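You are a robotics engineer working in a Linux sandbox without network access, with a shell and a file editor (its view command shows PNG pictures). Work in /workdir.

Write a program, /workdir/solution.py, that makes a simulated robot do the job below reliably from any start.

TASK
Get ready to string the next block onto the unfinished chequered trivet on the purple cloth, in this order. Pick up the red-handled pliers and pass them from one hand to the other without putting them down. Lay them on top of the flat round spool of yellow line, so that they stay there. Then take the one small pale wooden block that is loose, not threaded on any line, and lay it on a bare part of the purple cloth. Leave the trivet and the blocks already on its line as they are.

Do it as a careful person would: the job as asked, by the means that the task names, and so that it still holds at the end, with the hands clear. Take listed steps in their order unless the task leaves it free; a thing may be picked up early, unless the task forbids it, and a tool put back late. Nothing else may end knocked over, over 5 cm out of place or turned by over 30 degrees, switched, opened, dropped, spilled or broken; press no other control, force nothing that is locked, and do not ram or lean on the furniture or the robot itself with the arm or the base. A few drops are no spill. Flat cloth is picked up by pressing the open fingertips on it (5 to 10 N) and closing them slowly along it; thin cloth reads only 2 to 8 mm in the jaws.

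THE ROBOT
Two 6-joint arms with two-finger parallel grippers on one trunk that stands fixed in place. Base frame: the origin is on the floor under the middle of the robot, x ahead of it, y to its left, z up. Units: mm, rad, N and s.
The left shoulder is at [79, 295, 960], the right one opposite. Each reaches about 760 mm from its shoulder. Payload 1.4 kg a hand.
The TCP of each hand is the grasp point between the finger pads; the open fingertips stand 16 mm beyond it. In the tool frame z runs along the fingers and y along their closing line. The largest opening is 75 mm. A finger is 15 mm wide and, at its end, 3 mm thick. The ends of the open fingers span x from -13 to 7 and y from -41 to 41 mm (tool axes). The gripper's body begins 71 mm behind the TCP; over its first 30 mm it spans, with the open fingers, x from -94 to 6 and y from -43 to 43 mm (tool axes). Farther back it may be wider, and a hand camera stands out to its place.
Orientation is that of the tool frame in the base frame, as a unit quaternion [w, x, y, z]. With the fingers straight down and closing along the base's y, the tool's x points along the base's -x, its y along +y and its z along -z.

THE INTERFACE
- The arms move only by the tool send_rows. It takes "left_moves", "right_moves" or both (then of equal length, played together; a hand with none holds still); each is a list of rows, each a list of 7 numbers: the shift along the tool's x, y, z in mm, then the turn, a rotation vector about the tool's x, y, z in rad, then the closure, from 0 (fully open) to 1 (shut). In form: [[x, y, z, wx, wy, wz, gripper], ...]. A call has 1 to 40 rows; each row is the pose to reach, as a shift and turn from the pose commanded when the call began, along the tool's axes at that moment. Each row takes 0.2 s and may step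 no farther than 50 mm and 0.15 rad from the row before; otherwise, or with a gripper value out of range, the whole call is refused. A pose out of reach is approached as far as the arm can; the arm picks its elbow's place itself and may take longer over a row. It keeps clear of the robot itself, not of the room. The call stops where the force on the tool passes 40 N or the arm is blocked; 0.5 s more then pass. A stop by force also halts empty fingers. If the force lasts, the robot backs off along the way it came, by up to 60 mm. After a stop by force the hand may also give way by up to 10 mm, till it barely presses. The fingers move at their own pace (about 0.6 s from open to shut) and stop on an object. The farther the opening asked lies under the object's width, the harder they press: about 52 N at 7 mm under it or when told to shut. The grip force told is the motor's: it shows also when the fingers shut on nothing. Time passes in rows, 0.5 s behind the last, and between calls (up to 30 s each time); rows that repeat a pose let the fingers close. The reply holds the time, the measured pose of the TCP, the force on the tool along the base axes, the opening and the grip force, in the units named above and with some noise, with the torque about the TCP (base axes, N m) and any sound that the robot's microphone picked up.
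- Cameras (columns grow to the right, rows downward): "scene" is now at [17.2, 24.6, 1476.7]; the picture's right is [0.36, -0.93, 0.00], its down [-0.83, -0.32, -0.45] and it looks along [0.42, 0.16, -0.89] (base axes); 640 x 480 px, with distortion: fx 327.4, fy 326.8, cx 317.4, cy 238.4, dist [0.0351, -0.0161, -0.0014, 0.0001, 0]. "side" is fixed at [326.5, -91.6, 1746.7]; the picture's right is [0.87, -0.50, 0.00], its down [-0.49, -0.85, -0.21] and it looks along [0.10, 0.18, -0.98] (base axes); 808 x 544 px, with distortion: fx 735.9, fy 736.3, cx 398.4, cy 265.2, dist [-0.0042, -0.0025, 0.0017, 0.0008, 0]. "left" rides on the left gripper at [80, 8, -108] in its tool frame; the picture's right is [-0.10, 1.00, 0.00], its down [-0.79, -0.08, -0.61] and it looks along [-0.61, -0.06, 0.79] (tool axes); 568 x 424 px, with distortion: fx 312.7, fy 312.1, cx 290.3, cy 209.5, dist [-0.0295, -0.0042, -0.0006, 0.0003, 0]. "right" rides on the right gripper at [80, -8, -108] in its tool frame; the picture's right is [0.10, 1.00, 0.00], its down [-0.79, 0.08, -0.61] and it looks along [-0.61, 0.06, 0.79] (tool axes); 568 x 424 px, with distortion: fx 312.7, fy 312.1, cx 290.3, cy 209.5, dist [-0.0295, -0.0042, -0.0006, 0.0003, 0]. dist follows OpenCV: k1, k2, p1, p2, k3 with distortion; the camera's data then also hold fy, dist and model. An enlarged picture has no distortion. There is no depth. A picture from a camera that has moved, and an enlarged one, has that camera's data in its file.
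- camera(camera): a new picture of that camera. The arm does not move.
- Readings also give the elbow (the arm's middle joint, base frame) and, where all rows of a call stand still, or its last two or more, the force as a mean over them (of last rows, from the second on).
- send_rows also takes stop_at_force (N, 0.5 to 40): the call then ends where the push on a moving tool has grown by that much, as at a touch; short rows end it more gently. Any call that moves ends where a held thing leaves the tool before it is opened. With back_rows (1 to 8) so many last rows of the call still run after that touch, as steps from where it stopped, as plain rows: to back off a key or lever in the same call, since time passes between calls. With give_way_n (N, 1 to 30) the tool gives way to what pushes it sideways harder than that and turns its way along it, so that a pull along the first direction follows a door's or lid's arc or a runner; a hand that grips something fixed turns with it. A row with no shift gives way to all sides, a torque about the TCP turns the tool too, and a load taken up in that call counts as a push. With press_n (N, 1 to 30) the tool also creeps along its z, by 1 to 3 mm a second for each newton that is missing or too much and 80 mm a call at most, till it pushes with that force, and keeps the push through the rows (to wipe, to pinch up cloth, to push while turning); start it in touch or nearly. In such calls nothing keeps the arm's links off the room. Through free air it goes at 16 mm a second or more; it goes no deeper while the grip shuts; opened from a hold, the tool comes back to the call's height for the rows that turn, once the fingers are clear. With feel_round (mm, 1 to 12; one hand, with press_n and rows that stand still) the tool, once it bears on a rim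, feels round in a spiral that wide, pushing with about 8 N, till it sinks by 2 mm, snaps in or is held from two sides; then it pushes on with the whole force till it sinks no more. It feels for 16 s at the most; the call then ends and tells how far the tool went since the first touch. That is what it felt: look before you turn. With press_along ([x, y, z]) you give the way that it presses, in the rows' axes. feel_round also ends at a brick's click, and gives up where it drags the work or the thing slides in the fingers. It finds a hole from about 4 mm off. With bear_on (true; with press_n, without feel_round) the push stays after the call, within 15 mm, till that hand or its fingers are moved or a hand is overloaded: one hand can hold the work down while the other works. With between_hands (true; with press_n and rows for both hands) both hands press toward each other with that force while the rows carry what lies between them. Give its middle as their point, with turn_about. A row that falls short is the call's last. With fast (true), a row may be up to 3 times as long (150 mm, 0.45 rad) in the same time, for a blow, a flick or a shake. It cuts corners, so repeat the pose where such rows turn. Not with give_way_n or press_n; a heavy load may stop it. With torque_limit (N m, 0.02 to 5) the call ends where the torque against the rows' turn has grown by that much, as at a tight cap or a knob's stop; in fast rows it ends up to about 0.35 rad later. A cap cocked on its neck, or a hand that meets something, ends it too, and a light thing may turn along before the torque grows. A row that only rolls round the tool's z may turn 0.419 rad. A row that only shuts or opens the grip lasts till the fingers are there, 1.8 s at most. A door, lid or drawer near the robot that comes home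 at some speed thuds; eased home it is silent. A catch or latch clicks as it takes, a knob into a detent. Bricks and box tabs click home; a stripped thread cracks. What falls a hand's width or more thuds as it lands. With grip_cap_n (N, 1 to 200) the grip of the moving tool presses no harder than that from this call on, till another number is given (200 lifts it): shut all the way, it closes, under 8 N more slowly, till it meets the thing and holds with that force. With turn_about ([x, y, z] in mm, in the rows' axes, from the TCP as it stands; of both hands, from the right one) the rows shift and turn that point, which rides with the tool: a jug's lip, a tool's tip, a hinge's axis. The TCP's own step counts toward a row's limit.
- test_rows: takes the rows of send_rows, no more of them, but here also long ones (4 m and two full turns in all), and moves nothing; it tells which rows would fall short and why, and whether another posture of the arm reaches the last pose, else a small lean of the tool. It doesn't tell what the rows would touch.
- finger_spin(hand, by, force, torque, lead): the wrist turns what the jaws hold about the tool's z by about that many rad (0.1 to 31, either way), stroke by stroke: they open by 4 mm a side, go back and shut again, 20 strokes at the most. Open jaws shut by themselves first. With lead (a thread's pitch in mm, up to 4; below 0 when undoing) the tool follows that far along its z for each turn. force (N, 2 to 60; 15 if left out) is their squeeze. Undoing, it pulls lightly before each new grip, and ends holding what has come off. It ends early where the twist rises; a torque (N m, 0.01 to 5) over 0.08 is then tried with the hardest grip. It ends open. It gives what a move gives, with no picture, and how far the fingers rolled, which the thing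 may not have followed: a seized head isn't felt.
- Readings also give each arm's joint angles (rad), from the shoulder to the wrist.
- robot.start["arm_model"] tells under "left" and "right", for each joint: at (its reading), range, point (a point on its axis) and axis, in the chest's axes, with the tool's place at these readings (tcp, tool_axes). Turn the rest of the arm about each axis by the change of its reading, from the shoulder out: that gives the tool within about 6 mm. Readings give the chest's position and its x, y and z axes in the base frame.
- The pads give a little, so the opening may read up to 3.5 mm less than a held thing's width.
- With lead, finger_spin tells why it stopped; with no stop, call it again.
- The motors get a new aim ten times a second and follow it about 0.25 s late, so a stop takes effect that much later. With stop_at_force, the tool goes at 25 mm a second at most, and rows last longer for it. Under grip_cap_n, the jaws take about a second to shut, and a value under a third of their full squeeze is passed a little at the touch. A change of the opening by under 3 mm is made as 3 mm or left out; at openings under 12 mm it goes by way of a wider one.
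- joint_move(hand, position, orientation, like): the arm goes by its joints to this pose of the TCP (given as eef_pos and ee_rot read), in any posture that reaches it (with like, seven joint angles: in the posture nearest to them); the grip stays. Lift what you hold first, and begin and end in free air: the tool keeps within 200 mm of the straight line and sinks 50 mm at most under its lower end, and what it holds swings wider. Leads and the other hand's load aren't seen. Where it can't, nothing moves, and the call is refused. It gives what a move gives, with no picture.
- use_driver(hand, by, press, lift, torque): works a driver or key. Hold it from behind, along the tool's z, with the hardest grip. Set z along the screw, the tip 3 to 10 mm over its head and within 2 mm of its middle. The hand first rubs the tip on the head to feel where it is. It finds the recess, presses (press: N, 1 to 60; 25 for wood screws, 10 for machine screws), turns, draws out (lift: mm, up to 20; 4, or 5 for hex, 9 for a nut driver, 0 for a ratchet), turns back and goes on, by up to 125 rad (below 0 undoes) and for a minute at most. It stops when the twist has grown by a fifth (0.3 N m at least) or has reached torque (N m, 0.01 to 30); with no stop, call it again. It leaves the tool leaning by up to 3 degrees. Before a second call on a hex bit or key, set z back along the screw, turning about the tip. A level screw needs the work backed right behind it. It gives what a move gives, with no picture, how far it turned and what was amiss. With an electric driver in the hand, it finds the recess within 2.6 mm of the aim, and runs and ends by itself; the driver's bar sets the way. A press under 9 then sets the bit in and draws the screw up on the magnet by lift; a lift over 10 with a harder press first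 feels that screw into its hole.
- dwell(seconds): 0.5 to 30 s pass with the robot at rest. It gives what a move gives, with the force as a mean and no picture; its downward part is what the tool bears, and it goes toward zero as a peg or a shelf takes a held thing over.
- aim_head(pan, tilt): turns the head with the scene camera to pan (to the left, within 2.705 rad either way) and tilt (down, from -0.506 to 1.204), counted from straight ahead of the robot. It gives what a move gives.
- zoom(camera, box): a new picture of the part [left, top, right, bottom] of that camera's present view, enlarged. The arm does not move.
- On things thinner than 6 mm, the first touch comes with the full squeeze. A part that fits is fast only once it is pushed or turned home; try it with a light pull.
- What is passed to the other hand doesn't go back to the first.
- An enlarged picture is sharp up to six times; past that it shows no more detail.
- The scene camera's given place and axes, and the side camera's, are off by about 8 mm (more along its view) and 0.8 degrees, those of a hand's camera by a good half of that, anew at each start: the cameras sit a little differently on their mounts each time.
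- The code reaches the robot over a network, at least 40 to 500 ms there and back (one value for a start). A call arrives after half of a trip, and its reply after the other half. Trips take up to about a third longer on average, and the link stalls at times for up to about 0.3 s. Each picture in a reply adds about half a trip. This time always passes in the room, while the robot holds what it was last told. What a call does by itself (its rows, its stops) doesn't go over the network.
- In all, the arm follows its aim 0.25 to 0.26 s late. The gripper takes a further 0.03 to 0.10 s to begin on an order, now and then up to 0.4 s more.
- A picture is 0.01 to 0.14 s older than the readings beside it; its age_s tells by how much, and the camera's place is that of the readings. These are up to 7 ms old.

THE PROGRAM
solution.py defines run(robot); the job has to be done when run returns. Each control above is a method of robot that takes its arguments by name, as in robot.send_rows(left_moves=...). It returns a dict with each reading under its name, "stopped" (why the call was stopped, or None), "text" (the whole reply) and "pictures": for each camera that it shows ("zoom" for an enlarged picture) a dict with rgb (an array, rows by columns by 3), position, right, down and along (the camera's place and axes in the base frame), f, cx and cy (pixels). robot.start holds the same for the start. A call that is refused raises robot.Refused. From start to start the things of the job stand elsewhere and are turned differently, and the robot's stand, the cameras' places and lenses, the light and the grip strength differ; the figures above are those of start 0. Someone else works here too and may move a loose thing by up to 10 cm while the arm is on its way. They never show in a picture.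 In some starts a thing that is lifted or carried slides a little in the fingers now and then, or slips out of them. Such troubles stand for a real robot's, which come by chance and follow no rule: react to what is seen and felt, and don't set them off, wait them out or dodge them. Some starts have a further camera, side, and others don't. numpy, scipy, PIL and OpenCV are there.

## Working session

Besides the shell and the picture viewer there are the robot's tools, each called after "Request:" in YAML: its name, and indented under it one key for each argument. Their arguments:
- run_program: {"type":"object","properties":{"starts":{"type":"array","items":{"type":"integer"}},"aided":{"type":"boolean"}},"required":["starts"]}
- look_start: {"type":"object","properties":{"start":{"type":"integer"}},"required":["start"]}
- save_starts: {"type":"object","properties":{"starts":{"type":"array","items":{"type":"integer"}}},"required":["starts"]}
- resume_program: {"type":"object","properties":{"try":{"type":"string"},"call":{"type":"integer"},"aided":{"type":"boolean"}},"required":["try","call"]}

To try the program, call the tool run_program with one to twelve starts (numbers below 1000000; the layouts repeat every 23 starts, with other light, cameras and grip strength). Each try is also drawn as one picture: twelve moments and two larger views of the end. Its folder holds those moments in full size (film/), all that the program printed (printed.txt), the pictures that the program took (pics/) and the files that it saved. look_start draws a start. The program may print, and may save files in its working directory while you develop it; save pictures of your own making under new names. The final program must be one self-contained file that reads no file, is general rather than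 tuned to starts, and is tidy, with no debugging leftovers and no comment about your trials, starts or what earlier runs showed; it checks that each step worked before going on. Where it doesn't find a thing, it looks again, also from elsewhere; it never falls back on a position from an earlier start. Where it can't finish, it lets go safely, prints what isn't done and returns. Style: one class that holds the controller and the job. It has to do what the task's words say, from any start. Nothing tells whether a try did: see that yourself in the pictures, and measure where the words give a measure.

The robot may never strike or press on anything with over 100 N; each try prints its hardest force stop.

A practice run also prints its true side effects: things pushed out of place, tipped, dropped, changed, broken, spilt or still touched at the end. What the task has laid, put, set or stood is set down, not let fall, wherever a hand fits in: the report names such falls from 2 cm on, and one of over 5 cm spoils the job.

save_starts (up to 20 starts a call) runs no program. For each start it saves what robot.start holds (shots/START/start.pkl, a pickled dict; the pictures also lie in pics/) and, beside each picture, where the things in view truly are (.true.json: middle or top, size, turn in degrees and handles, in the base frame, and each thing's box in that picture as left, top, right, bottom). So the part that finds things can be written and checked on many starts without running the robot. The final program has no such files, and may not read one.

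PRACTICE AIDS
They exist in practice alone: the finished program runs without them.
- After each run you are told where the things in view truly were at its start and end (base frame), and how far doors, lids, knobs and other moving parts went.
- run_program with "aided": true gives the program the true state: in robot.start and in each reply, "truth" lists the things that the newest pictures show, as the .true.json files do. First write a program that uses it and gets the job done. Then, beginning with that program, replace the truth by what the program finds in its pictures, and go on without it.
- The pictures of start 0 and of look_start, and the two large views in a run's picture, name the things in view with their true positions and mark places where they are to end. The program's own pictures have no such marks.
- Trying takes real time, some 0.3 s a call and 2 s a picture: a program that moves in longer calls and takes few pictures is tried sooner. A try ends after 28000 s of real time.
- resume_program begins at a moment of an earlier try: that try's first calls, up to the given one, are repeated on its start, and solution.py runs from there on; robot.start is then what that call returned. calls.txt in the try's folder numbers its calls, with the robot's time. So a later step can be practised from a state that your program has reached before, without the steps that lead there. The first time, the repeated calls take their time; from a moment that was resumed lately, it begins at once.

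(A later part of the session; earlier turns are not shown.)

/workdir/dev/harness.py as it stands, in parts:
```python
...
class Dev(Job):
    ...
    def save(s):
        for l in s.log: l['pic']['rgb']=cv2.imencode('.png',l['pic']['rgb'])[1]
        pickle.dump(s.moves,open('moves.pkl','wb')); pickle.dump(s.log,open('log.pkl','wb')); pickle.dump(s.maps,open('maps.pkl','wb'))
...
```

```bash
cd /workdir && cat dev/parts/f_job.py
```

```text
    # ------------------------------------------------------------------------------------------ taking and laying

    def holder(self, name):
        return next((hand for hand in SIDE if self.held[hand] and self.held[hand][0] == name), None)

    def come_down(self, hand, name, planner):
        """Lands a hand as the planner has it for a thing or a place, looking afresh at each stage.

        Gives the plan that was followed, or None with the hand up again.
        """
        loaded = bool(self.held[hand])
        self.park(OTHER[hand])
        for attempt in range(5):
            place, held = self.places[name], self.held[hand]
            if loaded and not held:
                break
            plan = cost, goal, opening, *_ = planner(hand, place)
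            if cost == np.inf:
                break
            if not loaded and opening != self.asked[hand]:
                self.grip(hand, opening)
            hover, (position, axes) = backed_off(goal, HOVER), self.pose(hand)
            there = attempt and np.linalg.norm(hover[0] - position) < 45 and angle_between(hover[1], axes) < 0.35
            going = there or self.travel(hand, hover) and self.sight(hand, name)
            if going and attempt:       # the first plan only serves to get a close look
                if self.descend(hand, name, goal, place, held):
                    return plan
                going = self.rise(hand) and self.places[name] and self.sight(hand, name)
            if attempt or not going:
                self.setbacks.append(goal)
            if not going:
                break
        self.rise(hand)
        return None

    def descend(self, hand, name, planned, place, held):
        """Goes down in stages, following the thing, till the hand bears lightly.

        The goal was planned for this place and load.  False if it no longer fits them, or was missed.
        """
        def followed():
            now = self.places[name]
            position = planned[0] + now[0] - place[0]
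            if name == "pliers":
                position = compose(now, compose(inverse(place), planned))[0]
            swung = name != "spool" and angle_between(now[1], place[1]) > 0.3
            slid = held and not self.holds_as(hand, held)
            return None if swung or slid or level_distance(position, planned[0]) > 14 else (position, planned[1])

        goal = followed()
        for distance, pace in ((40, 8), (18, 4), (0, 4)):
            moved = goal and (self.line(hand, backed_off(goal, distance), pace) if distance else self.land(hand, goal))
            goal = moved and self.sight(hand, name) and followed()
        position = self.pose(hand)[0]
        return bool(goal) and level_distance(position, goal[0]) < 9 and position[2] < goal[0][2] + 12

    def land(self, hand, goal):
        """Presses down at a pose.  Where nothing holds the soft arm up, the hand is higher than believed."""
        aim = goal[0] - PRESS * UP, goal[1]
        for correction in (0, 5, 5):
            self.offset[hand][2] += correction
            if not self.line(hand, aim, pace=4, learn=False):
                return False
            if self.pose(hand)[0][2] > aim[0][2] + 2.5:
                break
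        return True

    def holds_as(self, hand, held):
        """Whether the hand still holds its load about as it did."""
        return bool(self.held[hand]) and np.abs(span_of(self.held[hand]) - span_of(held)).max() < 12

    def ease(self, hand):
        """Takes the push off a hand that has landed, so that its fingers drag nothing as they move."""
        position, axes = self.pose(hand)
        self.line(hand, (position + EASE * UP, axes), pace=4, learn=False, start=(position - PRESS * UP, axes))

    def pick_up(self, hand, name, planner, force):
        if not self.come_down(hand, name, planner):
            return False
        if on_map(distance_from(self.bare), placed(self.pose(hand), fingertips(self.opening(hand)))).min() < 10:
            self.ease(hand)
        pose, wide = compose(inverse(self.pose(hand)), self.places[name]), self.asked[hand]
        self.grip(hand, 0, force)
        if self.opening(hand) < {"pliers": 18, "block": 3}[name]:
            self.setbacks.append(self.pose(hand))
            self.grip(hand, wide)
            self.rise(hand)
            return False
        self.held[hand] = name, squared_up(pose)
        self.note(name, None)
        self.rise(hand)
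        if self.held[hand]:
            self.look(hand)
        return bool(self.held[hand])

    def put_down(self, hand, place):
        """Sets what the hand holds down on a place and draws back.  Gives the pose that it was left in, or None."""
        if not self.come_down(hand, place, self.laying):
            return None
        pose = compose(self.pose(hand), self.held[hand][1])
        self.release(hand)
        return pose

    def release(self, hand):
        """Lets go of a load that has landed, opening only a little till the fingers are clear."""
        landed, opening = self.pose(hand), self.opening(hand)
        self.ease(hand)
        self.lose(hand)
        self.grip(hand, opening + RELEASE)
        self.line(hand, backed_off(landed, 12), pace=4)
        self.grip(hand, opening + RELEASE + 12)
        self.rise(hand)

    def hand_over(self, giver, taker):
        """The giver holds the pliers out; the taker grips them from their far face and draws them away."""
        self.park(taker)
        self.grip(taker, FULL_OPENING)
        if not self.held[giver]:
            return
        offered = self.held[giver][1]
        grip = self.taking(taker, pads_on(offered)[0], np.arcsin(offered[1][2, 0]))[1]
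        offer = self.meeting(giver, taker, grip)
        self.setbacks.append(offer)         # should it come to another try, that will be made differently
        if not self.travel(giver, offer):
            return
        self.check_grip(giver, self.hand_picture(giver))
        if not self.held[giver]:
            return
        pliers = compose(compose(self.pose(giver), self.held[giver][1]), TURNED_OVER)
        if not (self.travel(taker, compose(pliers, backed_off(grip, STAND_OFF))) and self.held[giver]):
            return
        seen = self.close_in(taker, grip, pliers)
        if seen:
            self.held[taker], self.held[giver], self.taker = ("pliers", seen), None, taker
            pliers = compose(self.pose(taker), seen)
        self.grip(giver if seen else taker, FULL_OPENING)
        if not self.line(taker, compose(pliers, backed_off(compose(inverse(pliers), self.pose(taker)), HOVER)), pace=7):
            self.line(giver, compose(self.pose(giver), (np.array([0, 0, -40.0]), np.eye(3))), pace=7)
        self.check_grip(taker, self.hand_picture(taker))

    def close_in(self, taker, grip, pliers):
        """Comes up to offered pliers by the hand's own camera and grips them.  Gives their pose in it, or None."""
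        giver, spread = OTHER[taker], np.repeat([15, 0.1], 3)
        pivot = pads_on(self.held[giver][1]) * [1, -1, -1]
        for distance in (55, 26, 0, 0, 0, 0):
            seen, match, _ = fit_held_pliers(self.hand_picture(taker), compose(inverse(self.pose(taker)), pliers),
                                             spread, pivot)[0]
            if match < 0.58 or not self.held[giver]:
                break
            pliers, spread = compose(self.pose(taker), seen), np.repeat([4, 0.03], 3)
            if self.note_swing(giver, compose(pliers, TURNED_OVER)) > 0.33:     # they must be offered differently
                break
            if (np.abs(inverse(seen)[0] - grip[0]) < [6, 4, 3]).all():
                self.grip(taker, 0)
                return seen if self.opening(taker) > (20 if grip[0][0] > 30 else 43) else None
            if not self.line(taker, compose(pliers, backed_off(grip, distance)), pace=6):
                break
        return None

    def note_swing(self, hand, pliers):
        """Notes how held pliers, seen in this pose from elsewhere, have swung about the pads.  Gives the angle."""
        believed, axes = self.held[hand][1], squared_up(compose(inverse(self.pose(hand)), pliers))[1]
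        self.held[hand] = "pliers", (PADS - axes @ pads_on(believed), axes)
        return angle_between(axes, believed[1])

    def pull(self, name, hands, planner):
        """Slides a thing with the best placed of these hands, and looks where it has got to."""
        hand = min(hands, key=lambda side: planner(side, self.places[name])[0])
        plan = self.come_down(hand, name, planner)
        if not plan:
            return False
        (position, axes), (opening, way), start = self.pose(hand), plan[2:], self.places[name][0]
        pressed = position - 1.5 * PRESS * UP
        self.grip(hand, 0, 25)
        self.line(hand, (pressed + way, axes), pace=4, learn=False, start=(pressed, axes))
        self.grip(hand, opening)
        self.rise(hand)
        self.note(name, self.find(self.look(hand), name, self.where(name) & within(start + way / 2, 110)))
        return bool(self.places[name])

    def bring_in_reach(self, name, hands, bearable):
        """Slides a thing that lies too far or too near till one of these hands can grasp it.  False if it is lost."""
        grasp, pull = (self.block_grasp, self.block_pull) if name == "block" else (self.pliers_grasp, self.pliers_pull)
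        for pulls in range(4):
            cost = min(grasp(hand, self.places[name])[0] for hand in hands)
            if cost < bearable + 3 * pulls or not self.pull(name, hands, pull):
                break
        return bool(self.places[name])

    # ------------------------------------------------------------------------------------------ the job

    def pass_pliers(self):
        giver = self.holder("pliers")
        if not giver:
            if self.places["block"] and level_distance(self.places["block"][0], self.places["spool"][0]) < 160:
                self.bring_in_reach("block", SIDE, 4.5)       # before the pliers are in the way
            if not (self.locate("pliers") and self.bring_in_reach("pliers", SIDE, 18)):
                return
            giver = min(SIDE, key=lambda hand: self.pliers_grasp(hand, self.places["pliers"])[0]
                        + min(self.taking(OTHER[hand], 50, 0.2)[0], 100))
            if not self.pick_up(giver, "pliers", self.pliers_grasp, 200):
                return
        self.hand_over(giver, OTHER[giver])

    def lay_pliers(self):
        hand = self.taker
        if not self.held[hand]:
            if not self.locate("pliers"):
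                return
            if self.off_centre(self.places["pliers"]) == np.inf:
                self.bring_in_reach("pliers", [hand], 40)
            if not (self.places["pliers"] and self.pick_up(hand, "pliers", self.pliers_grasp, 200)):
                return
        left_as = self.put_down(hand, "spool")
        if left_as:
            level = lying(*left_as[0][:2], yaw_of(left_as), self.places["spool"][0][2] + PLIERS_HALF_HEIGHT)
            pliers = track_thing(self.look(hand), "pliers", level, 8)
            self.laid["pliers"] = bool(pliers) and self.off_centre(pliers) < WELL_LAID
            self.note("pliers", pliers)
            self.survey()

    def lay_block(self):
        hand = self.holder("block")
        if not hand:
            if not (self.locate("block") and self.bring_in_reach("block", SIDE, 4.5)):
                return
            hand = min(SIDE, key=lambda side: self.block_grasp(side, self.places["block"])[0])
            if not self.pick_up(hand, "block", self.block_grasp, 25):
                return
        left_as = self.put_down(hand, "cloth")
        if left_as:
            block = track_thing(self.look(hand), "block", lying(*left_as[0][:2], yaw_of(left_as), TABLE + 6), 6)
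            self.note("block", block)
            self.survey()
            block = self.places["block"] or block
            self.laid["block"] = self.laid["pliers"] and bool(block) and on_map(self.bare, block[0])

    def let_go(self):
        """Sets down whatever a hand still holds on the freest part of the table near it or, failing that, below it."""
        for hand in SIDE:
            for reach in (430, 560):
                if self.held[hand]:
                    off_reach = np.abs(level_distance(MAP_GRID, arm_base(hand)) - reach)
                    self.places["table"] = best_spot(np.minimum(self.free, 100) - off_reach), np.eye(3)
                    self.put_down(hand, "table")
            if self.held[hand]:
                position, axes = self.pose(hand)
                feet = placed((position, axes), np.vstack([span_of(self.held[hand]), hand_hull(self.opening(hand))]))
                drop = (feet[:, 2] - on_map(self.relief, feet)).min() + PRESS
                self.line(hand, (position - drop * UP, axes), pace=5, learn=False)
                self.release(hand)

    def steps_left(self):
        steps = [(self.taker, self.pass_pliers, "pass the pliers from one hand to the other"),
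                 (self.laid["pliers"], self.lay_pliers, "lay the pliers on the spool"),
                 (self.laid["block"], self.lay_block, "lay the loose block on the cloth")]
        return [(step, words) for done, step, words in steps if not done]

    def work(self):
        for hand in SIDE:
            self.hand_picture(hand)
        tries, stuck = {}, 0
        while steps := self.steps_left():
            step, words = steps[0]
            tries[words] = tries.get(words, 0) + 1
            if tries[words] > TRIES:
                break
            try:
                if self.locate("cloth") and self.locate("spool"):
                    step()
                stuck = stuck + 1 if any(self.held.values()) and self.steps_left() == steps else 0
                if stuck and stuck % 3 == 0:        # this grip leads nowhere: begin the step anew with a fresh one
                    self.let_go()
            except self.robot.Refused as refusal:
                print("A call was refused:", refusal)
        self.let_go()
        for hand in SIDE:
            self.park(hand)
        for _, words in self.steps_left():
            print("Not done:", words)


def run(robot):
    Job(robot).work()
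```

```bash
cd /workdir && python3 - <<'E'
from PIL import Image, ImageDraw
r='runs/040_start192/pics/'
names=['066_left','070_left','095_left','099_left','123_left','127_left','148_left','153_left','158_left']
W,H=426,318
im=Image.new('RGB',(W*3,H*3))
for i,n in enumerate(names):
    p=Image.open(r+n+'.png').convert('RGB').resize((W,H)); ImageDraw.Draw(p).text((4,4),n,fill=(255,255,0))
    im.paste(p,((i%3)*W,(i//3)*H))
im.save('dev/view_192.png')
E
sed -n 56,72p runs/040_start192/calls.txt; ls runs/040_start192
```

```text
56 190.9 s aim_head
57 191.1 s camera
58 191.5 s zoom
59 191.9 s zoom
60 192.2 s zoom
61 192.6 s zoom
62 205.2 s send_rows
63 212.3 s send_rows
64 218.3 s send_rows
65 218.6 s camera
66 223.9 s send_rows
67 224.1 s camera
68 230.5 s send_rows
69 230.7 s camera
70 237.3 s send_rows
71 237.6 s camera
72 243.2 s send_rows
calls.txt
film
film.png
pics
printed.txt
solution.py
```

View /workdir/dev/view_192.png

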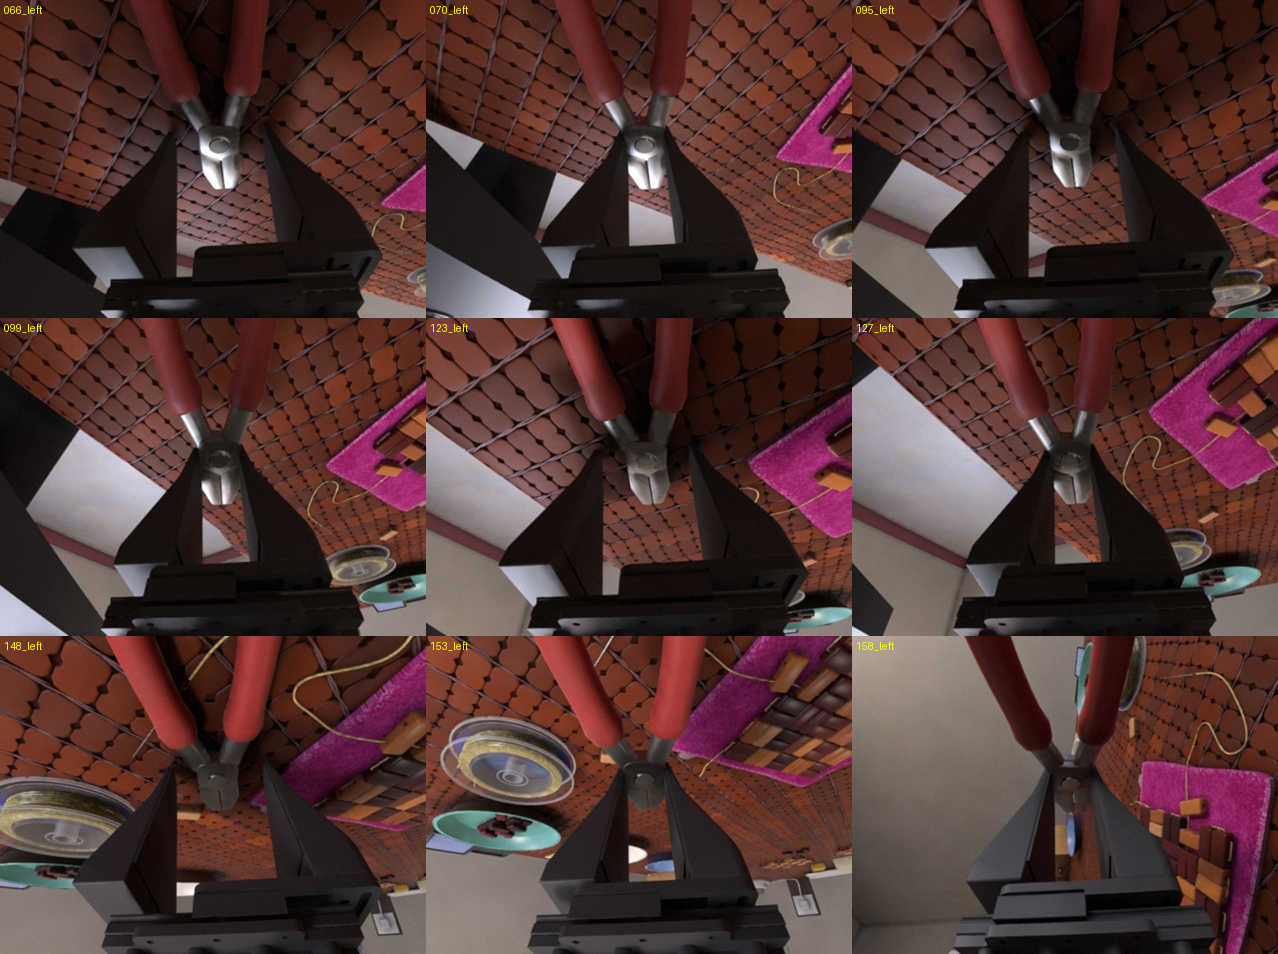

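```bash
cd /workdir && sed -n 38,125p runs/040_start192/calls.txt | awk '{printf "%s:%s:%s  ", $1,$2,$4} END {print ""}'; ls runs/040_start192/film; cat dev/parts/d_motion.py
```

```text
38:100.8:camera  39:111.7:send_rows  40:118.9:send_rows  41:125.2:send_rows  42:125.5:camera  43:130.5:send_rows  44:130.8:camera  45:139.0:send_rows  46:139.2:camera  47:146.9:send_rows  48:147.1:camera  49:152.9:send_rows  50:156.5:send_rows  51:156.8:camera  52:163.0:send_rows  53:173.8:send_rows  54:183.7:send_rows  55:189.7:send_rows  56:190.9:aim_head  57:191.1:camera  58:191.5:zoom  59:191.9:zoom  60:192.2:zoom  61:192.6:zoom  62:205.2:send_rows  63:212.3:send_rows  64:218.3:send_rows  65:218.6:camera  66:223.9:send_rows  67:224.1:camera  68:230.5:send_rows  69:230.7:camera  70:237.3:send_rows  71:237.6:camera  72:243.2:send_rows  73:246.9:send_rows  74:247.2:camera  75:252.9:send_rows  76:263.9:send_rows  77:272.6:send_rows  78:278.2:send_rows  79:279.4:aim_head  80:279.7:camera  81:280.0:zoom  82:280.4:zoom  83:280.7:zoom  84:281.1:zoom  85:295.4:send_rows  86:302.3:send_rows  87:308.0:send_rows  88:308.3:camera  89:313.6:send_rows  90:313.8:camera  91:320.0:send_rows  92:320.2:camera  93:325.5:send_rows  94:325.8:camera  95:330.4:send_rows  96:334.1:send_rows  97:334.3:camera  98:339.2:send_rows  99:351.3:send_rows  100:362.0:send_rows  101:363.2:aim_head  102:363.6:camera  103:363.9:zoom  104:364.3:zoom  105:364.7:zoom  106:365.1:zoom  107:378.4:send_rows  108:384.2:send_rows  109:388.9:send_rows  110:389.2:camera  111:392.5:send_rows  112:392.7:camera  113:396.7:send_rows  114:397.0:camera  115:401.0:send_rows  116:401.2:camera  117:404.2:send_rows  118:405.6:send_rows  119:409.2:send_rows  120:409.5:camera  121:411.2:send_rows  122:422.6:send_rows  123:427.9:send_rows  124:428.1:camera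  125:438.7:send_rows  
00_0s.png
01_30s.png
02_61s.png
03_90s.png
04_125s.png
05_174s.png
06_231s.png
07_280s.png
08_351s.png
09_428s.png
10_562s.png
11_645s.png


class Job:
    """Drives the robot through the job."""

    def __init__(self, robot):
        self.robot = robot
        self.state = robot.start
        self.command = {hand: self.reading(hand) for hand in SIDE}   # the pose that each arm was last told
        self.trim = {hand: np.zeros(6) for hand in SIDE}             # shift and turn that commands need on top
        self.offset = {hand: np.zeros(6) for hand in SIDE}           # true shift and turn against the reading
        self.mount = {hand: [] for hand in SIDE}                     # measurements of its camera's shift on the mount
        self.hue = {hand: MAT_HUE for hand in SIDE}                  # of the mat, in that hand's camera
        self.asked = {hand: FULL_OPENING for hand in SIDE}           # the opening last asked for
        self.held = {hand: None for hand in SIDE}                    # name and pose in the tool frame
        self.places = dict.fromkeys([*OUTLINES, "cloth"])            # poses of the lying things, None if unknown
        self.last_known = {}                                         # where each of them was last known to be
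        self.seen_by = {}                                            # which hand last saw each of them
        self.missed = {}                                             # where a hand last looked for each in vain
        self.setbacks = []                                           # tool poses at which something went wrong
        self.gape = 0.0                                              # how far open the pliers lie
        self.mat_yaw = 0.0
        self.eye = None                                              # where the map was seen from
        self.table = self.bare = self.trivet = self.clutter = np.zeros(MAP_SHAPE, bool)   # masks on the map
        self.relief = np.full(MAP_SHAPE, TABLE + CLUTTER_HEIGHT)     # top of whatever stands on the table
        self.free = np.zeros(MAP_SHAPE)                              # distance to those things and the table's edge
        self.off_clutter = np.zeros(MAP_SHAPE)                       # distance to those that are not part of the job
        self.taker = None                                            # the hand that the pliers were passed to
        self.laid = {"pliers": False, "block": False}

    # ------------------------------------------------------------------------------------------ the arms

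    def reading(self, hand):
        w, x, y, z = self.state[hand + "_ee_rot"]
        return np.array(self.state[hand + "_eef_pos"], float), Rotation.from_quat([x, y, z, w]).as_matrix()

    def joints(self, hand):
        return np.delete(np.array(self.state[hand + "_joint angles"], float), 2)

    def opening(self, hand):
        return self.state[hand + "_opening"]

    def pose(self, hand):
        """Where the hand is believed to be."""
        return offset_pose(self.reading(hand), self.offset[hand])

    def solve(self, hand, pose):
        """Joint readings at which the hand truly has this pose, and the room left to the arm's limits."""
        return solve_arm(hand, offset_pose(pose, -self.offset[hand]))

    def clearance(self, hand, q, opening, held, landing=False):
        """The least gap from the hand and what it holds to the table's things and the robot's own body.

        In landing, the fingertips and what they hold may rest on whatever is under them.
        """
        pose, (shoulder, elbow, wrist, knuckle) = forward(hand, q)
        pose = offset_pose(pose, self.offset[hand])
        hull = hand_hull(opening)
        body, feet = placed(pose, hull), placed(pose, np.vstack([fingertips(opening), span_of(held)]))
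        points = np.concatenate([body, feet], -2) - self.offset[hand][:3] * [1, 1, 0]
        housings = np.stack([wrist, knuckle], -2)
        underfoot = feet[..., 2] - on_map(self.relief, feet)
        gaps = [body[..., 2] - on_map(self.relief, body), np.where(landing & (underfoot > -3), np.inf, underfoot),
                housings[..., 2] - on_map(self.relief, housings) - 50, off_plate(points), off_plate(housings) - 50,
                off_segment(points, arm_base(hand) - 70 * UP, arm_base(hand)) - 60,
                off_segment(points, shoulder, elbow) - 45,
                off_segment(points[..., np.flatnonzero(hull[:, 0] > 40), :], elbow, wrist) - 40]
        return np.concatenate(gaps, -1).min(-1)

    def gap_to_other_arm(self, hand, q):
        pose, (_, elbow, wrist, knuckle) = forward(hand, q)
        own = np.vstack([hand_hull(self.opening(hand))[::3], fingertips(self.opening(hand)), span_of(self.held[hand])])
        points = np.concatenate([placed(pose, own), np.stack([wrist, knuckle, (elbow + wrist) / 2], -2)], -2)
        other = OTHER[hand]
        pose, chain = forward(other, self.joints(other))
        palm, camera_root, camera = placed(pose, np.array([[-35, 0, -45.0], [0, 0, -115], [95, 0, -115]]))
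        links = [(a, b, 75) for a, b in zip(chain, chain[1:] + (palm,))] + [(camera_root, camera, 35)]
        if self.held[other]:
            links.append((*placed(pose, span_of(self.held[other])[[0, -1]]), 40))
        return np.min([off_segment(points, a, b).min(-1) - radius for a, b, radius in links], 0)

    def send(self, hand, poses, **options):
        """Plays commanded poses as rows.  False if the call was stopped or fell short."""
        shifts, axes = compose(inverse(self.command[hand]), poses)
        rows = [np.zeros(6)]
        for goal in np.hstack([shifts, turn_of(axes)]):
            step = goal - rows[-1]
            parts = int(max(np.linalg.norm(step[:3]) / 48, np.linalg.norm(step[3:]) / 0.145)) + 1
            rows += list(np.linspace(rows[-1], goal, parts + 1)[1:])
        rows, closure = rows[:41], 1 - self.asked[hand] / FULL_OPENING
        moves = [[*map(float, row), closure] for row in rows[1:]]
        self.state = self.robot.send_rows(**{hand + "_moves": moves}, **options)
        for side in SIDE:
            if self.held[side] and self.opening(side) < 2.5:
                self.lose(side)
        if self.state["stopped"]:
            self.command[hand], self.trim[hand] = self.reading(hand), np.zeros(6)
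            return False
        reached, short = rows[-1], re.search(FELL_SHORT, self.state["text"])
        if short:
            reached, step = rows[int(short[1])], rows[int(short[1])] - rows[int(short[1]) - 1]
            sizes = np.linalg.norm(step.reshape(2, 3), axis=1) + [1, 0.01]
            missing = np.array([float(short[2]), float(short[3])]) / sizes
            reached = reached - min(missing.max(), 1) * step
        self.command[hand] = compose(self.command[hand], (reached[:3], turned(reached[3:])))
        return not short

    def lose(self, hand):
        """Notes that a hand's load has left it, and where."""
        if self.held[hand]:
            self.last_known[self.held[hand][0]], self.held[hand] = self.pose(hand)[0], None

    def follow(self, hand, path, pace, learn=True):
        """Follows a path of joint readings at about pace mm a row, easing in and out.

        Each joint is led by its friction's play and by the load's sag; what error is left trims later commands.
        """
        (positions, axes), _ = forward(hand, path)
        efforts = np.max([np.linalg.norm(np.diff(positions, axis=0), axis=1) / pace,
                          angle_between(axes[:-1], axes[1:]) / 0.08, np.abs(np.diff(path, axis=0)).max(1) / 0.08], 0)
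        done = np.concatenate([[0], np.cumsum(efforts + 1e-6)])
        legs = np.linspace(0, done[-1], int(done[-1] / 23) + 2)
        weight = WEIGHTS[self.held[hand][0]] if self.held[hand] else 0.0
        last, lead = path[0], np.zeros(6)
        for begin, end in zip(legs, legs[1:]):
            share = np.linspace(0, 1, int(1.5 * (end - begin)) + 3)[1:]
            at = begin + (end - begin) * share ** 2 * (3 - 2 * share)
            aims = np.stack([np.interp(at, done, joint) for joint in path.T], 1)
            for aim in aims:
                moves = np.abs(aim - last) > 2e-3
                lead, last = np.where(moves, np.sign(aim - last), lead), np.where(moves, aim, last)
                aim += lead * play(hand, aim) - sag(hand, aim, weight)
            if not self.send(hand, offset_pose(forward(hand, aims)[0], self.trim[hand])):
                return False
        if learn:
            position, reached = self.reading(hand)
            error = np.concatenate([positions[-1] - position, turn_of(axes[-1] @ reached.T)])
            limit = np.repeat([25, 0.08], 3)
            self.trim[hand] = np.clip(self.trim[hand] + 0.5 * error, -limit, limit)
        return True

    def line(self, hand, goal, pace=10, learn=True, start=None):
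        """Goes straight to a pose, from the hand's own or from the one that it is pressing towards."""
        position, axes = start or self.pose(hand)
        share = np.linspace(0, 1, 16)[:, None]
        path, room = self.solve(hand, (position + share * (goal[0] - position),
                                       turned(share * turn_of(goal[1] @ axes.T)) @ axes))
        return room[3:].min() > -2 and self.follow(hand, path, pace, learn)

    def travel(self, hand, goal):
        """Goes to a pose along a curve in joint space that keeps clear of everything, and a load over bare table."""
        start, (end, room) = self.joints(hand), self.solve(hand, goal)
        share = np.linspace(0, 1, 31)[:, None]
        bows = np.hstack([3 * share * (1 - share) ** 2, 3 * share ** 2 * (1 - share)])

        def paths(bends):
            return start + share * (end - start) + bows @ bends.reshape(-1, 2, 6)

        def gaps(q):
            return np.minimum(self.clearance(hand, q, self.opening(hand), self.held[hand]),
                              self.gap_to_other_arm(hand, q))

        def cost(bends):
            q = paths(bends)
            positions, gap = forward(hand, q)[0][0], gaps(q)
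            fall = short_of(on_map(self.free, positions), 50) / 12 + (positions[..., 2] - TABLE) / 60
            return (np.linalg.norm(np.diff(positions, axis=1), axis=2).sum(1) / 100
                    + np.linalg.norm(np.diff(q, axis=1), axis=2).sum(1) + bool(self.held[hand]) * fall.mean(1)
                    + (short_of(gap, 40) ** 2).mean(1) / 30 + short_of(gap.min(1), least + 4)
                    + short_of(joint_room(q), 6).mean(1) * 3 + short_of(joint_room(q), 0).max(1) * 5)

        if room < 0 or gaps(end) < -8:
            return False
        least = min(gaps(np.stack([start, end])).min(), 28) - 8
        for spread in (0.2, 0.7):
            path = paths(minimise(cost, np.zeros(12), spread, rounds=12, count=80)[0])[0]
            if gaps(path).min() >= least:
                return self.follow(hand, path, 16 if self.held[hand] else 30)
        return False

    def rise(self, hand):
        """Draws the hand back from the table, as far as it needs to and has room to."""
        distances = np.arange(0, 91, 10.0)
        poses = backed_off(self.pose(hand), distances)
        q, room = self.solve(hand, poses)
        gap = self.clearance(hand, q, self.opening(hand), self.held[hand])
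        goal = cheapest(short_of(gap, 50) + 10 * short_of(room, 1) + 2 * short_of(room, 8) + distances / 100, poses)[1]
        return np.linalg.norm(goal[0] - poses[0][0]) < 1 or self.line(hand, goal, pace=7)

    def park(self, hand):
        """Takes an empty hand out of the way of the other one and of the head's view."""
        position, yaw = PARKING[hand]
        if not self.held[hand] and np.linalg.norm(self.pose(hand)[0] - position) > 40:
            self.rise(hand)
            self.travel(hand, (position, pointing_down(yaw, 0.1)))

    def grip(self, hand, opening, force=200):
        """Sets the opening and waits for the fingers."""
        self.asked[hand] = float(np.clip(opening, 0, FULL_OPENING))
        position, axes = self.command[hand]
        self.send(hand, (position[None], axes[None]), grip_cap_n=force)

    # ------------------------------------------------------------------------------------------ the cameras

    def picture(self, camera, box=None):
        reply = self.robot.camera(camera=camera) if box is None else self.robot.zoom(camera=camera, box=box)
        picture = dict(reply["pictures"][camera if box is None else "zoom"])
        axes = np.stack([picture["right"], picture["down"], picture["along"]], 1)
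        picture["pose"] = np.array(picture["position"], float), turned(turn_of(axes))
        return picture

    def hand_picture(self, hand):
        """A picture of a hand's camera, posed in the tool frame.  Open fingers show how the camera truly sits."""
        picture = self.picture(hand)
        if not self.holder("pliers"):
            self.hue[hand] = hue_of_mat(picture["rgb"], self.hue[hand])
        picture["layers"] = colour_layers(picture["rgb"], self.hue[hand])
        position, axes = picture["pose"] = compose(inverse(self.reading(hand)), picture["pose"])
        if self.opening(hand) > 30 and not self.held[hand]:
            outline, fingers = finger_outline(self.opening(hand)), (np.zeros(3), np.eye(3))
            for spread in ([6, 5, 8], [4, 4, 4], [4, 4, 4], [4, 4, 4]):
                fingers, match, _ = fit_outline(picture, outline, fingers, spread + [0, 0, 0], 1.5)
            if match > 0.5:
                self.mount[hand].append(-fingers[0])
        picture["pose"] = position + np.median(self.mount[hand] or [np.zeros(3)], 0), axes
        return hidden(picture, gripper_pieces(self.opening(hand)))

    def look(self, hand):
        """A hand picture of the table, placed in the base frame after levelling the hand by the mat's weave."""
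        picture = self.hand_picture(hand)
        if self.held[hand]:
            self.check_grip(hand, picture)
            picture = hidden(picture, pieces_of(self.held[hand]))
        flat = distance_from(~(self.table | BY_PLATE)) > DRAPE
        self.offset[hand] = weave_offset(picture, self.reading(hand), self.mat_yaw, flat, self.offset[hand])
        return dict(picture, pose=compose(self.pose(hand), picture["pose"]))

    def check_grip(self, hand, picture):
        """Measures how held pliers sit in the fingers, for they may slide or swing."""
        name, pose = self.held[hand] or (None, None)
        if name == "pliers":
            for seen, *_ in filter(sound, fit_held_pliers(picture, pose, [4, 4, 4, 0.05, 0.06, 0.1], pads_on(pose))):
                if (np.abs(pads_on(seen)) < [90, 7, 18]).all():
                    self.held[hand] = name, seen
                    break

    def survey(self):
        """Maps the table with the head's camera and notes where the things lie."""
        for hand in SIDE:
            self.park(hand)
        self.state = self.robot.aim_head(pan=0.25, tilt=1.0)
        pictures = [self.picture("scene")]
        for column, row in project(pictures[0], SURVEY_SPOTS).astype(int).tolist():
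            pictures.append(self.picture("scene", [column - 110, row - 82, column + 110, row + 83]))
        plan = plan_view(pictures)
        plan["layers"] = colour_layers(plan["rgb"], hue_of_mat(plan["rgb"], MAT_HUE))
        mat = largest(grown(blur(plan["layers"]["mat"], 2.5) > 0.5, -2))
        if self.eye is None:
            self.eye, self.mat_yaw = plan["pose"][0], weave_yaw(plan, mat)
            self.table = filled(largest(grown(mat, -8)), convex=True)
        plan = masked(plan, BY_PLATE & ~grown(grown(mat, 16), -14))
        self.places["cloth"] = self.places["cloth"] or self.find_cloth(plan)
        if not any(self.held.values()):
            things = filled(grown(self.table, -14) & ~grown(mat, 2)) & ~grown(self.bare | self.trivet, 6)
            self.clutter = grown(grown(things, -8), 8)
        self.seen_by.clear()
        self.note("spool", self.find(plan, "spool", self.where("spool")) or self.places["spool"])
        if not self.holder("pliers"):
            pliers = self.find(plan, "pliers", self.where("pliers"))
            if self.laid["pliers"] and pliers and self.off_centre(pliers) > WELL_LAID + 10:
                self.laid = dict.fromkeys(self.laid, False)
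            self.note("pliers", pliers or self.laid["pliers"] and self.places["pliers"] or None)
        if not self.holder("block"):
            self.note("block", self.find(plan, "block", self.where("block") & pale_spots(plan)))

    def find_cloth(self, picture):
        """Maps the cloth and what lies on it, if all of it is in view.  Gives its barest spot, or None."""
        purple = blur(np.nan_to_num(sample(picture, picture["layers"]["cloth"], MAP_GRID)), 1) > 0.4
        cloth = filled(largest(grown(purple, 2)), convex=True)
        if cloth.sum() * MAP_CELL ** 2 < 0.85 * CLOTH_AREA:
            return None
        self.bare, self.trivet = cloth & purple, grown(grown(cloth & ~purple, -3), 3)
        room = np.minimum(distance_from(~self.bare), distance_from(self.trivet) - 3)
        return best_spot(blur(room, 4)) + 2 * UP, np.eye(3)

    def find(self, picture, name, where):
        """The pose of a thing in a picture, or None.  Once passed, the pliers may also lie on the spool."""
        if name == "cloth":
            return self.find_cloth(picture)
        spool = self.places["spool"]
        if name == "pliers" and self.taker and spool:
            pliers = find_thing(picture, name, where & grown(footprint("spool", spool), 40), spool[0][2])
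            if pliers and self.off_centre(pliers) < SPOOL_RADIUS:
                return pliers
        pose = find_thing(picture, name, where, last=self.last_known.get(name))
        if pose and name == "pliers":
            self.gape = gape_of(picture, pose)
        return pose

    def off_centre(self, pliers):
        """How far the pliers' balance point is from the middle of the spool's top; inf if they lie lower."""
        spool = self.places["spool"][0]
        return level_distance(placed(pliers, BALANCE["pliers"][None])[0], spool) if pliers[0][2] > spool[2] else np.inf

    def where(self, name):
        """The part of the map where it is worth looking for a thing."""
        near = within(arm_base("left"), 790) | within(arm_base("right"), 790)
        where = near & (distance_from(self.table) < 60) & ~grown(self.trivet, 3)
        if name == "block":
            where &= self.table & ~self.clutter & (distance_from(self.trivet) > 14)
            for other in ("spool", "pliers"):
                if self.places[other]:
                    where &= ~footprint(other, self.places[other])
        return where

    def note(self, name, pose):
        """Puts a thing on the map, or takes it off, and works out the relief anew."""
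        self.places[name] = pose
        if pose:
            self.last_known[name] = pose[0]
        if pose and name in ("spool", "pliers"):
            self.clutter = grown(grown(self.clutter & (distance_from(footprint(name, pose)) > 18), -8), 8)
        raised = MAP_GRID + CLUTTER_HEIGHT * UP - self.eye
        rims = on_map(self.clutter, self.eye + raised * (TABLE - self.eye[2]) / raised[..., 2:])
        solids = [(self.trivet, 11), (self.clutter | rims, CLUTTER_HEIGHT)]
        if "spool" in self.last_known:
            solids.append((within(self.last_known["spool"], SPOOL_RADIUS), SPOOL_HEIGHT))
        if self.laid["pliers"]:
            solids.append((footprint("pliers", self.places["pliers"]), SPOOL_HEIGHT + 2 * PLIERS_HALF_HEIGHT))
        distances = [distance_from(mask) for mask, _ in solids]
        self.relief = TABLE + np.max([height * (distance < 4 + height / 4)
                                      for distance, (_, height) in zip(distances, solids)], 0)
        self.off_clutter = distances[1]
        self.free = np.min(distances + [0.6 * (distance_from(~self.table) - DRAPE)], 0)

    def lookouts(self, hand, name):
        """Poses from which a hand sees the table piece by piece, beginning where a thing was last known to be."""
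        spots = level_grid(MAP_ORIGIN + 70, 150, (9, 6), TABLE).reshape(-1, 3)
        spots = spots[on_map(self.table, spots) & (level_distance(spots, arm_base(hand)) < 720)]
        first = self.last_known.get(name, arm_base(hand) + [180, 0, 0]) * [1, 1, 0] + TABLE * UP
        veer, tilt, distance = grid_of([0, -0.6, 0.6], np.radians(np.arange(-40, 46, 5)), [130, 170])
        for spot in [first, *spots[np.argsort(level_distance(spots, first))][:7]]:
            away = spot - arm_base(hand)
            axes = pointing_down(np.arctan2(away[1], away[0]) + veer, tilt)
            poses = spot - distance[:, None] * axes[..., 2], axes
            q, room = self.solve(hand, poses)
            gap = self.clearance(hand, q, self.opening(hand), self.held[hand])
            awkward = veer ** 2 + (tilt + 0.2) ** 2 - distance / 200
            cost, pose = cheapest(np.where((room > 6) & (gap > 35), awkward, np.inf), poses)
            if cost < np.inf:
                yield spot, pose

    def locate(self, name):
        """Finds a thing that is not on the map: from the head and, failing that, from the hands."""
        if not self.places[name]:
            self.survey()
        spot = self.last_known.get(name, SURVEY_SPOTS[0])
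        hands = sorted(SIDE, key=lambda side: level_distance(spot, arm_base(side)))
        for hand in [side for side in hands if self.held[side]] or hands:
            for spot, pose in self.lookouts(hand, name):
                if self.places[name]:
                    return True
                if self.travel(hand, pose):
                    self.note(name, self.find(self.look(hand), name, self.where(name) & within(spot, 220)))
            if not self.places[name]:
                self.park(hand)
        return bool(self.places[name])

    def align(self, expected, seen):
        """Shifts the hands against the map, so that a thing seen from one of them is where the map has it."""
        for hand in SIDE:
            self.offset[hand][:2] += (expected[0] - seen[0])[:2]

    def sight(self, hand, name):
        """Looks at a thing or a place from a hand and notes where it is.  False if it is not to be seen.

        At a hand's first sight, a small difference from the map is put down to the cameras, not to the thing.
        A rough likeness will do for a thing that this hand has seen already, or that the head has found there twice.
        """
        picture, expected = self.look(hand), self.places[name]
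        first, self.seen_by[name] = self.seen_by.get(name) != hand, hand
        if name == "table":
            return True
        if name == "cloth":
            seen = track_cloth(picture, self.bare, expected)
            if seen:
                self.align(expected, seen)
            elif first:
                self.note(name, None)
            return bool(self.places[name])
        if not first and share_in_view(picture, name, expected) < LEAST_SHARE[name]:
            return True
        seen = track_thing(picture, name, expected, 14 if first else 6)
        if not seen:
            seen = self.find(picture, name, self.where(name) & within(expected[0], 170))
        if not seen:
            twice = name in self.missed and level_distance(self.missed[name], expected[0]) < 10
            self.missed[name] = expected[0]
            if (twice or not first) and seems_there(picture, name, expected):
                return True
        if seen and name == "pliers":
            self.gape = gape_of(picture, seen)
        if seen and first and level_distance(seen[0], expected[0]) < 34:
            self.align(expected, seen)
            seen = np.append(expected[0][:2], seen[0][2]), seen[1]
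        self.note(name, seen)
        return bool(seen)
```

```bash
cd /workdir && cat > solution.py <<'E'
def run(robot):
    print(robot.start["text"])
    print(robot.start.get("truth"))
    robot.camera(camera="left")
    robot.camera(camera="scene")
E
cat dev/parts/e_plan.py
```

```text
    # ------------------------------------------------------------------------------------------ choosing poses
    # Each plan gives (cost, tool pose, opening, ...) for a thing's pose; the cost is inf where it can't be done.

    def setback_cost(self, poses):
        """Extra cost of tool poses like those at which something went wrong."""
        return sum(2 * np.exp(-dot(poses[0] - position, poses[0] - position) / 30 ** 2
                              - angle_between(poses[1], axes) ** 2 / 0.3 ** 2) for position, axes in self.setbacks)

    def approach_cost(self, hand, poses, opening, held, wanted_gap):
        """Cost of working at these poses and of coming down to them."""
        cost = 0.4 * angle_between(poses[1], self.pose(hand)[1]) + self.setback_cost(poses)
        wanted_room = 15 + 5 * (WEIGHTS[held[0]] if held else 0)
        for distance in (0, 30, HOVER):
            q, room = self.solve(hand, backed_off(poses, distance))
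            gap = self.clearance(hand, q, opening, held, landing=True)
            cost = cost + np.where((room < 2) | (gap < 4), np.inf, (short_of(room, wanted_room) / 10) ** 2
                                   + (short_of(gap, wanted_gap) / 7) ** 2)
        return cost

    def laying(self, hand, place, held=None):
        """How to lay what the hand holds, or would hold, on a place; the opening is that for letting go."""
        name, grip = held = held or self.held[hand]
        yaw, pitch, lean = grid_of(np.radians(np.arange(0, 360, 10)), [0, -0.8, 0.8, -1.6, 1.6, -2.6, 2.6],
                                   [0, -1.3, 1.3])
        slant = np.stack([lean, pitch, 0 * yaw], 1)
        axes = turned(yaw[:, None] * UP) @ grip[1].T @ turned(slant * SLANTS[name])
        poses = place[0] - axes @ placed(grip, BALANCE[name][None])[0], axes
        span = placed(poses, span_of(held))
        opening = self.opening(hand) + RELEASE if held is self.held[hand] else {"pliers": 60, "block": 35}[name]
        feet = np.concatenate([span, placed(poses, fingertips(opening - RELEASE))], 1)
        lowest = np.where(level_distance(feet, place[0]) < SPOOL_RADIUS, feet[..., 2], np.inf).min(1)
        poses[0][:, 2] += place[0][2] - lowest
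        cost = self.approach_cost(hand, poses, opening, held, 18) + dot(slant, slant)
        if name == "block":
            cost += (short_of(on_map(distance_from(self.trivet), span).min(1), 18) / 5) ** 2
        else:
            cost += (short_of(on_map(self.off_clutter, span).min(1), 25) / 9) ** 2
            if self.places["block"] and self.places["cloth"]:
                block = self.places["block"][0]
                ways = [off_segment(span, block, block + 160 * unit((end - block) * [1, 1, 0])).min(1)
                        for end in (self.places["cloth"][0], arm_base(self.nearest_hand("cloth")))]
                cost += (short_of(np.min(ways, 0), 70) / 16) ** 2
        return *cheapest(cost, poses), opening

    def laying_costs(self, hand, name, place, spots, flips, tilts):
        """What laying a thing would cost after each grasp: so far along it, with the hand so turned and so tilted."""
        grasps, index = np.unique(np.stack(np.broadcast_arrays(spots, flips, tilts), 1), axis=0, return_inverse=True)
        grips = (inverse(standing(np.array([spot, 0, 0]), pointing_down(flip, tilt), 0, -ORIGIN_HEIGHT[name]))
                 for spot, flip, tilt in grasps)
        return np.array([self.laying(hand, place, (name, grip))[0] for grip in grips])[index.ravel()]

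    def nearest_hand(self, name):
        return min(SIDE, key=lambda hand: level_distance(self.places[name][0], arm_base(hand)))

    def pliers_grasp(self, hand, pliers):
        """How to take lying pliers, if it can be with their handles in view.

        The first hand takes the head and leaves their middle free for the second.  A grip on the head also shuts them.
        """
        flip, tilt, lean, skew = grid_of([0, np.pi], np.radians(np.arange(-30, 46, 7.5)),
                                         [0, -0.12, 0.12, -0.22, 0.22], [0, -0.25, 0.25])
        yaw = yaw_of(pliers) + flip + skew
        axes = turned(lean[:, None] * heading(yaw)) @ pointing_down(yaw, tilt)
        awkward = flip + ((tilt * np.cos(flip) - 0.15) / 0.45) ** 2 + (lean / 0.08) ** 2 + (skew / 0.15) ** 2
        plans, support = [], pliers[0][2] - PLIERS_HALF_HEIGHT
        for spot, extra in ({-18: 0, 0: 1, -40: 1.5, 50: 3} if self.taker else {50: 0, -45: 3, -62: 6}).items():
            opening = 55.0 if spot > 30 else FULL_OPENING
            poses = standing(placed(pliers, np.array([[spot, 0, 0]]))[0], axes, opening, support)
            cost = self.approach_cost(hand, poses, opening, None, 25) + awkward + extra
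            if spot < 30:
                cost += (self.gape * (HINGE[0] - spot) / 4) ** 2 if self.gape * (HINGE[0] - spot) < 14 else np.inf
            cost[(spot * np.cos(flip) <= 0) & (tilt < -0.3)] = np.inf     # the gripper's body would come down on them
            if self.taker and cost.min() < np.inf:
                good = cost < cost.min() + 8
                cost[good] += self.laying_costs(hand, "pliers", self.places["spool"], spot, flip[good], tilt[good])
                cost[~good] = np.inf
            plans.append((*cheapest(cost, poses), opening))
        return min(plans, key=lambda plan: plan[0])

    def taking(self, taker, held_at, lean):
        """How to take pliers from a hand that holds them so far along and leans so far towards their nose.

        The pose is given against the pliers' far face, and the fingers go a little deeper than on a table.
        The hands should form a V, since the wrists reach their ends where the hands face each other squarely.
        """
        spots = [spot for spot in (0, -22, -40, 50) if abs(spot - held_at) > 30]
        spot, flip, tilt = grid_of(spots, [0, np.pi], np.radians(np.arange(-14, 29, 7)))
        cost = (self.laying_costs(taker, "pliers", self.places["spool"], spot, flip, tilt) + flip + (tilt / 0.5) ** 2
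                + ((spot + 20) / 18) ** 2 + (short_of(np.abs(spot - held_at), 46) / 4) ** 2
                + (short_of(np.abs(lean + tilt * np.cos(flip)), 0.55) / 0.25) ** 2)
        poses = standing(spot[:, None] * [1.0, 0, 0], pointing_down(flip, tilt), 0, -PLIERS_HALF_HEIGHT - 4.5)
        return cheapest(cost, poses)

    def meeting(self, giver, taker, grip):
        """Where the giver offers the pliers: low over bare table in the taker's reach, with room for it to adjust."""
        pliers = self.held[giver][1]
        stances = compose(compose(pliers, TURNED_OVER), backed_off(grip, np.array([[0], [STAND_OFF]])))
        errors = turned(0.13 * np.array([[1, 0, 0], [-1, 0, 0], [0, 1, 0], [0, -1, 0]]))
        adjusted = stances[0], stances[1] @ errors
        free = self.free
        if self.places["block"]:
            free = np.minimum(free, 30 + distance_from(footprint("block", self.places["block"])))

        def offers(choices):
            yaw, tilt, roll = choices[..., 3:].T
            axes = (pointing_down(SIDE[giver] * (yaw - np.pi / 2), np.pi / 2 + tilt)
                    @ turned(SIDE[giver] * roll[..., None] * UP))
            return choices[..., :3] - axes @ pliers[0], axes

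        def cost(choices):
            offer = offers(choices)
            total = (0.5 * choices[:, 3] ** 2 + choices[:, 4] ** 2 + ((choices[:, 2] - TABLE) / 70) ** 2
                     + (short_of(on_map(free, choices[:, :3]), 75) / 30) ** 2 + 2 * self.setback_cost(offer)
                     + (short_of(560, level_distance(choices[:, :3], arm_base(taker))) / 50) ** 2)
            for hand, poses in ((giver, (offer[0][None], offer[1][None])), (taker, compose(offer, stances))):
                q, room = self.solve(hand, poses)
                gap = self.clearance(hand, q, FULL_OPENING, self.held[hand])
                total += ((short_of(room, 18) / 5) ** 2 + (short_of(gap, 50) / 10) ** 2).sum(0)
            room = self.solve(taker, compose(offer, (adjusted[0][..., None, :], adjusted[1][..., None, :, :])))[1]
            return total + (short_of(room.min((0, 1)), 12) / 4) ** 2

        searches = [minimise(cost, [520, 30, 880, 0, 0, roll], [90, 90, 25, 0.4, 0.2, 0.3], rounds=18)
                    for roll in (-1.4, 0, 1.4)]
        return offers(min(searches, key=lambda search: search[1])[0])

    def block_grasp(self, hand, block):
        """How to take the lying block so that it can be laid on the cloth."""
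        flip, skew, tilt = grid_of([0, np.pi], np.radians(np.arange(-18, 19, 6)), np.radians(np.arange(-20, 43, 4)))
        awkward = ((skew / 0.2) ** 2 + (tilt / 0.6) ** 2
                   + self.laying_costs(hand, "block", self.places["cloth"], 0, 0, tilt))
        plans = []
        for across, width in ((0, BLOCK[1]), (np.pi / 2, BLOCK[0])):
            opening = width + 22
            poses = standing(block[0], pointing_down(yaw_of(block) + across + flip + skew, tilt), opening, TABLE)
            cost = self.approach_cost(hand, poses, opening, None, 18) + awkward + across
            plans.append((*cheapest(cost, poses), opening))
        return min(plans, key=lambda plan: plan[0])

    def block_pull(self, hand, block):
        """How to hook shut fingers over a far block's edge and slide it nearer; the plan ends with that way."""
        away = block[0] - arm_base(hand)
        yaw, tilt, roll, veer, length, beyond = grid_of(
            np.arctan2(away[1], away[0]) + np.radians([-30, -15, 0, 15, 30]), np.radians(np.arange(32, 61, 4)),
            [-np.pi / 2, np.pi / 2], np.radians([-18, 0, 18]), [50, 75, 100], [5, 8, 12])
        axes = pointing_down(yaw, tilt) @ turned(roll[:, None] * UP)
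        far_edge = (heading(yaw) @ block[1] @ HULLS["block"].T).max(1)
        tip_height = short_of(beyond * np.tan(np.radians(80) - tilt), BLOCK[2])
        spot = block[0] + (far_edge + beyond)[:, None] * heading(yaw) - 7 * axes[..., 2]
        poses = standing(spot, axes, 0, TABLE + tip_height)
        way = -length[:, None] * heading(yaw + veer)
        goal = block[0] + way + short_of(BLOCK[2] / np.tan(np.radians(80) - tilt), beyond)[:, None] * heading(yaw)
        reach = level_distance(goal, arm_base(self.nearest_hand("cloth")))
        cost = (self.approach_cost(hand, poses, 0, None, 15)
                + self.approach_cost(hand, (poses[0] + way, axes), 0, None, 15)
                + (short_of(600, reach) / 18) ** 2 + (short_of(on_map(self.free, goal), 55) / 12) ** 2
                + (short_of(on_map(self.free, goal - way / 2), 30) / 5) ** 2
                + (short_of(on_map(distance_from(self.bare), goal), 30) / 6) ** 2
                + (veer / 0.3) ** 2 + length / 60 + (tilt / 0.9) ** 2 + ((12 - beyond) / 3.5) ** 2)
        return *cheapest(cost, poses), 0.0, way[np.argmin(cost)]

    def pliers_pull(self, hand, pliers):
        """How to pinch one handle of awkwardly lying pliers and slide them out; the plan ends with that way."""
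        side, knot, flip, skew, tilt, veer = grid_of([-1, 1], [1, 2, 4], [0, np.pi], np.radians(np.arange(-60, 61, 20)),
                                                     np.radians(np.arange(-30, 46, 15)), np.radians([-35, 0, 35]))
        swing, opening = -side * self.gape / 2, 38.0
        handle = HANDLE[knot] * np.stack([side ** 2, side, 0 * side], 1) - HINGE
        spot = placed(pliers, HINGE + dot(turned(swing[:, None] * UP), handle[:, None]))
        poses = standing(spot, pointing_down(yaw_of(pliers) + swing + flip + skew, tilt), opening, TABLE)
        inward = arm_base(hand) + [300, 0, 0] - pliers[0]
        way = 80 * heading(np.arctan2(inward[1], inward[0]) + veer)
        goal = placed((spot + way, turned(skew[:, None] * UP)), placed(pliers, HULLS["pliers"]) - spot[:, None])
        cost = (self.approach_cost(hand, poses, opening, None, 20)
                + self.approach_cost(hand, (poses[0] + way, poses[1]), opening, None, 20)
                + (short_of(on_map(self.free, goal).min(1), 20) / 6) ** 2
                + (short_of(on_map(distance_from(self.bare), goal).min(1), 35) / 8) ** 2
                + (skew / 0.4) ** 2 + (tilt / 0.6) ** 2 + (veer / 0.6) ** 2)
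        return *cheapest(cost, poses), opening, way[np.argmin(cost)]
```

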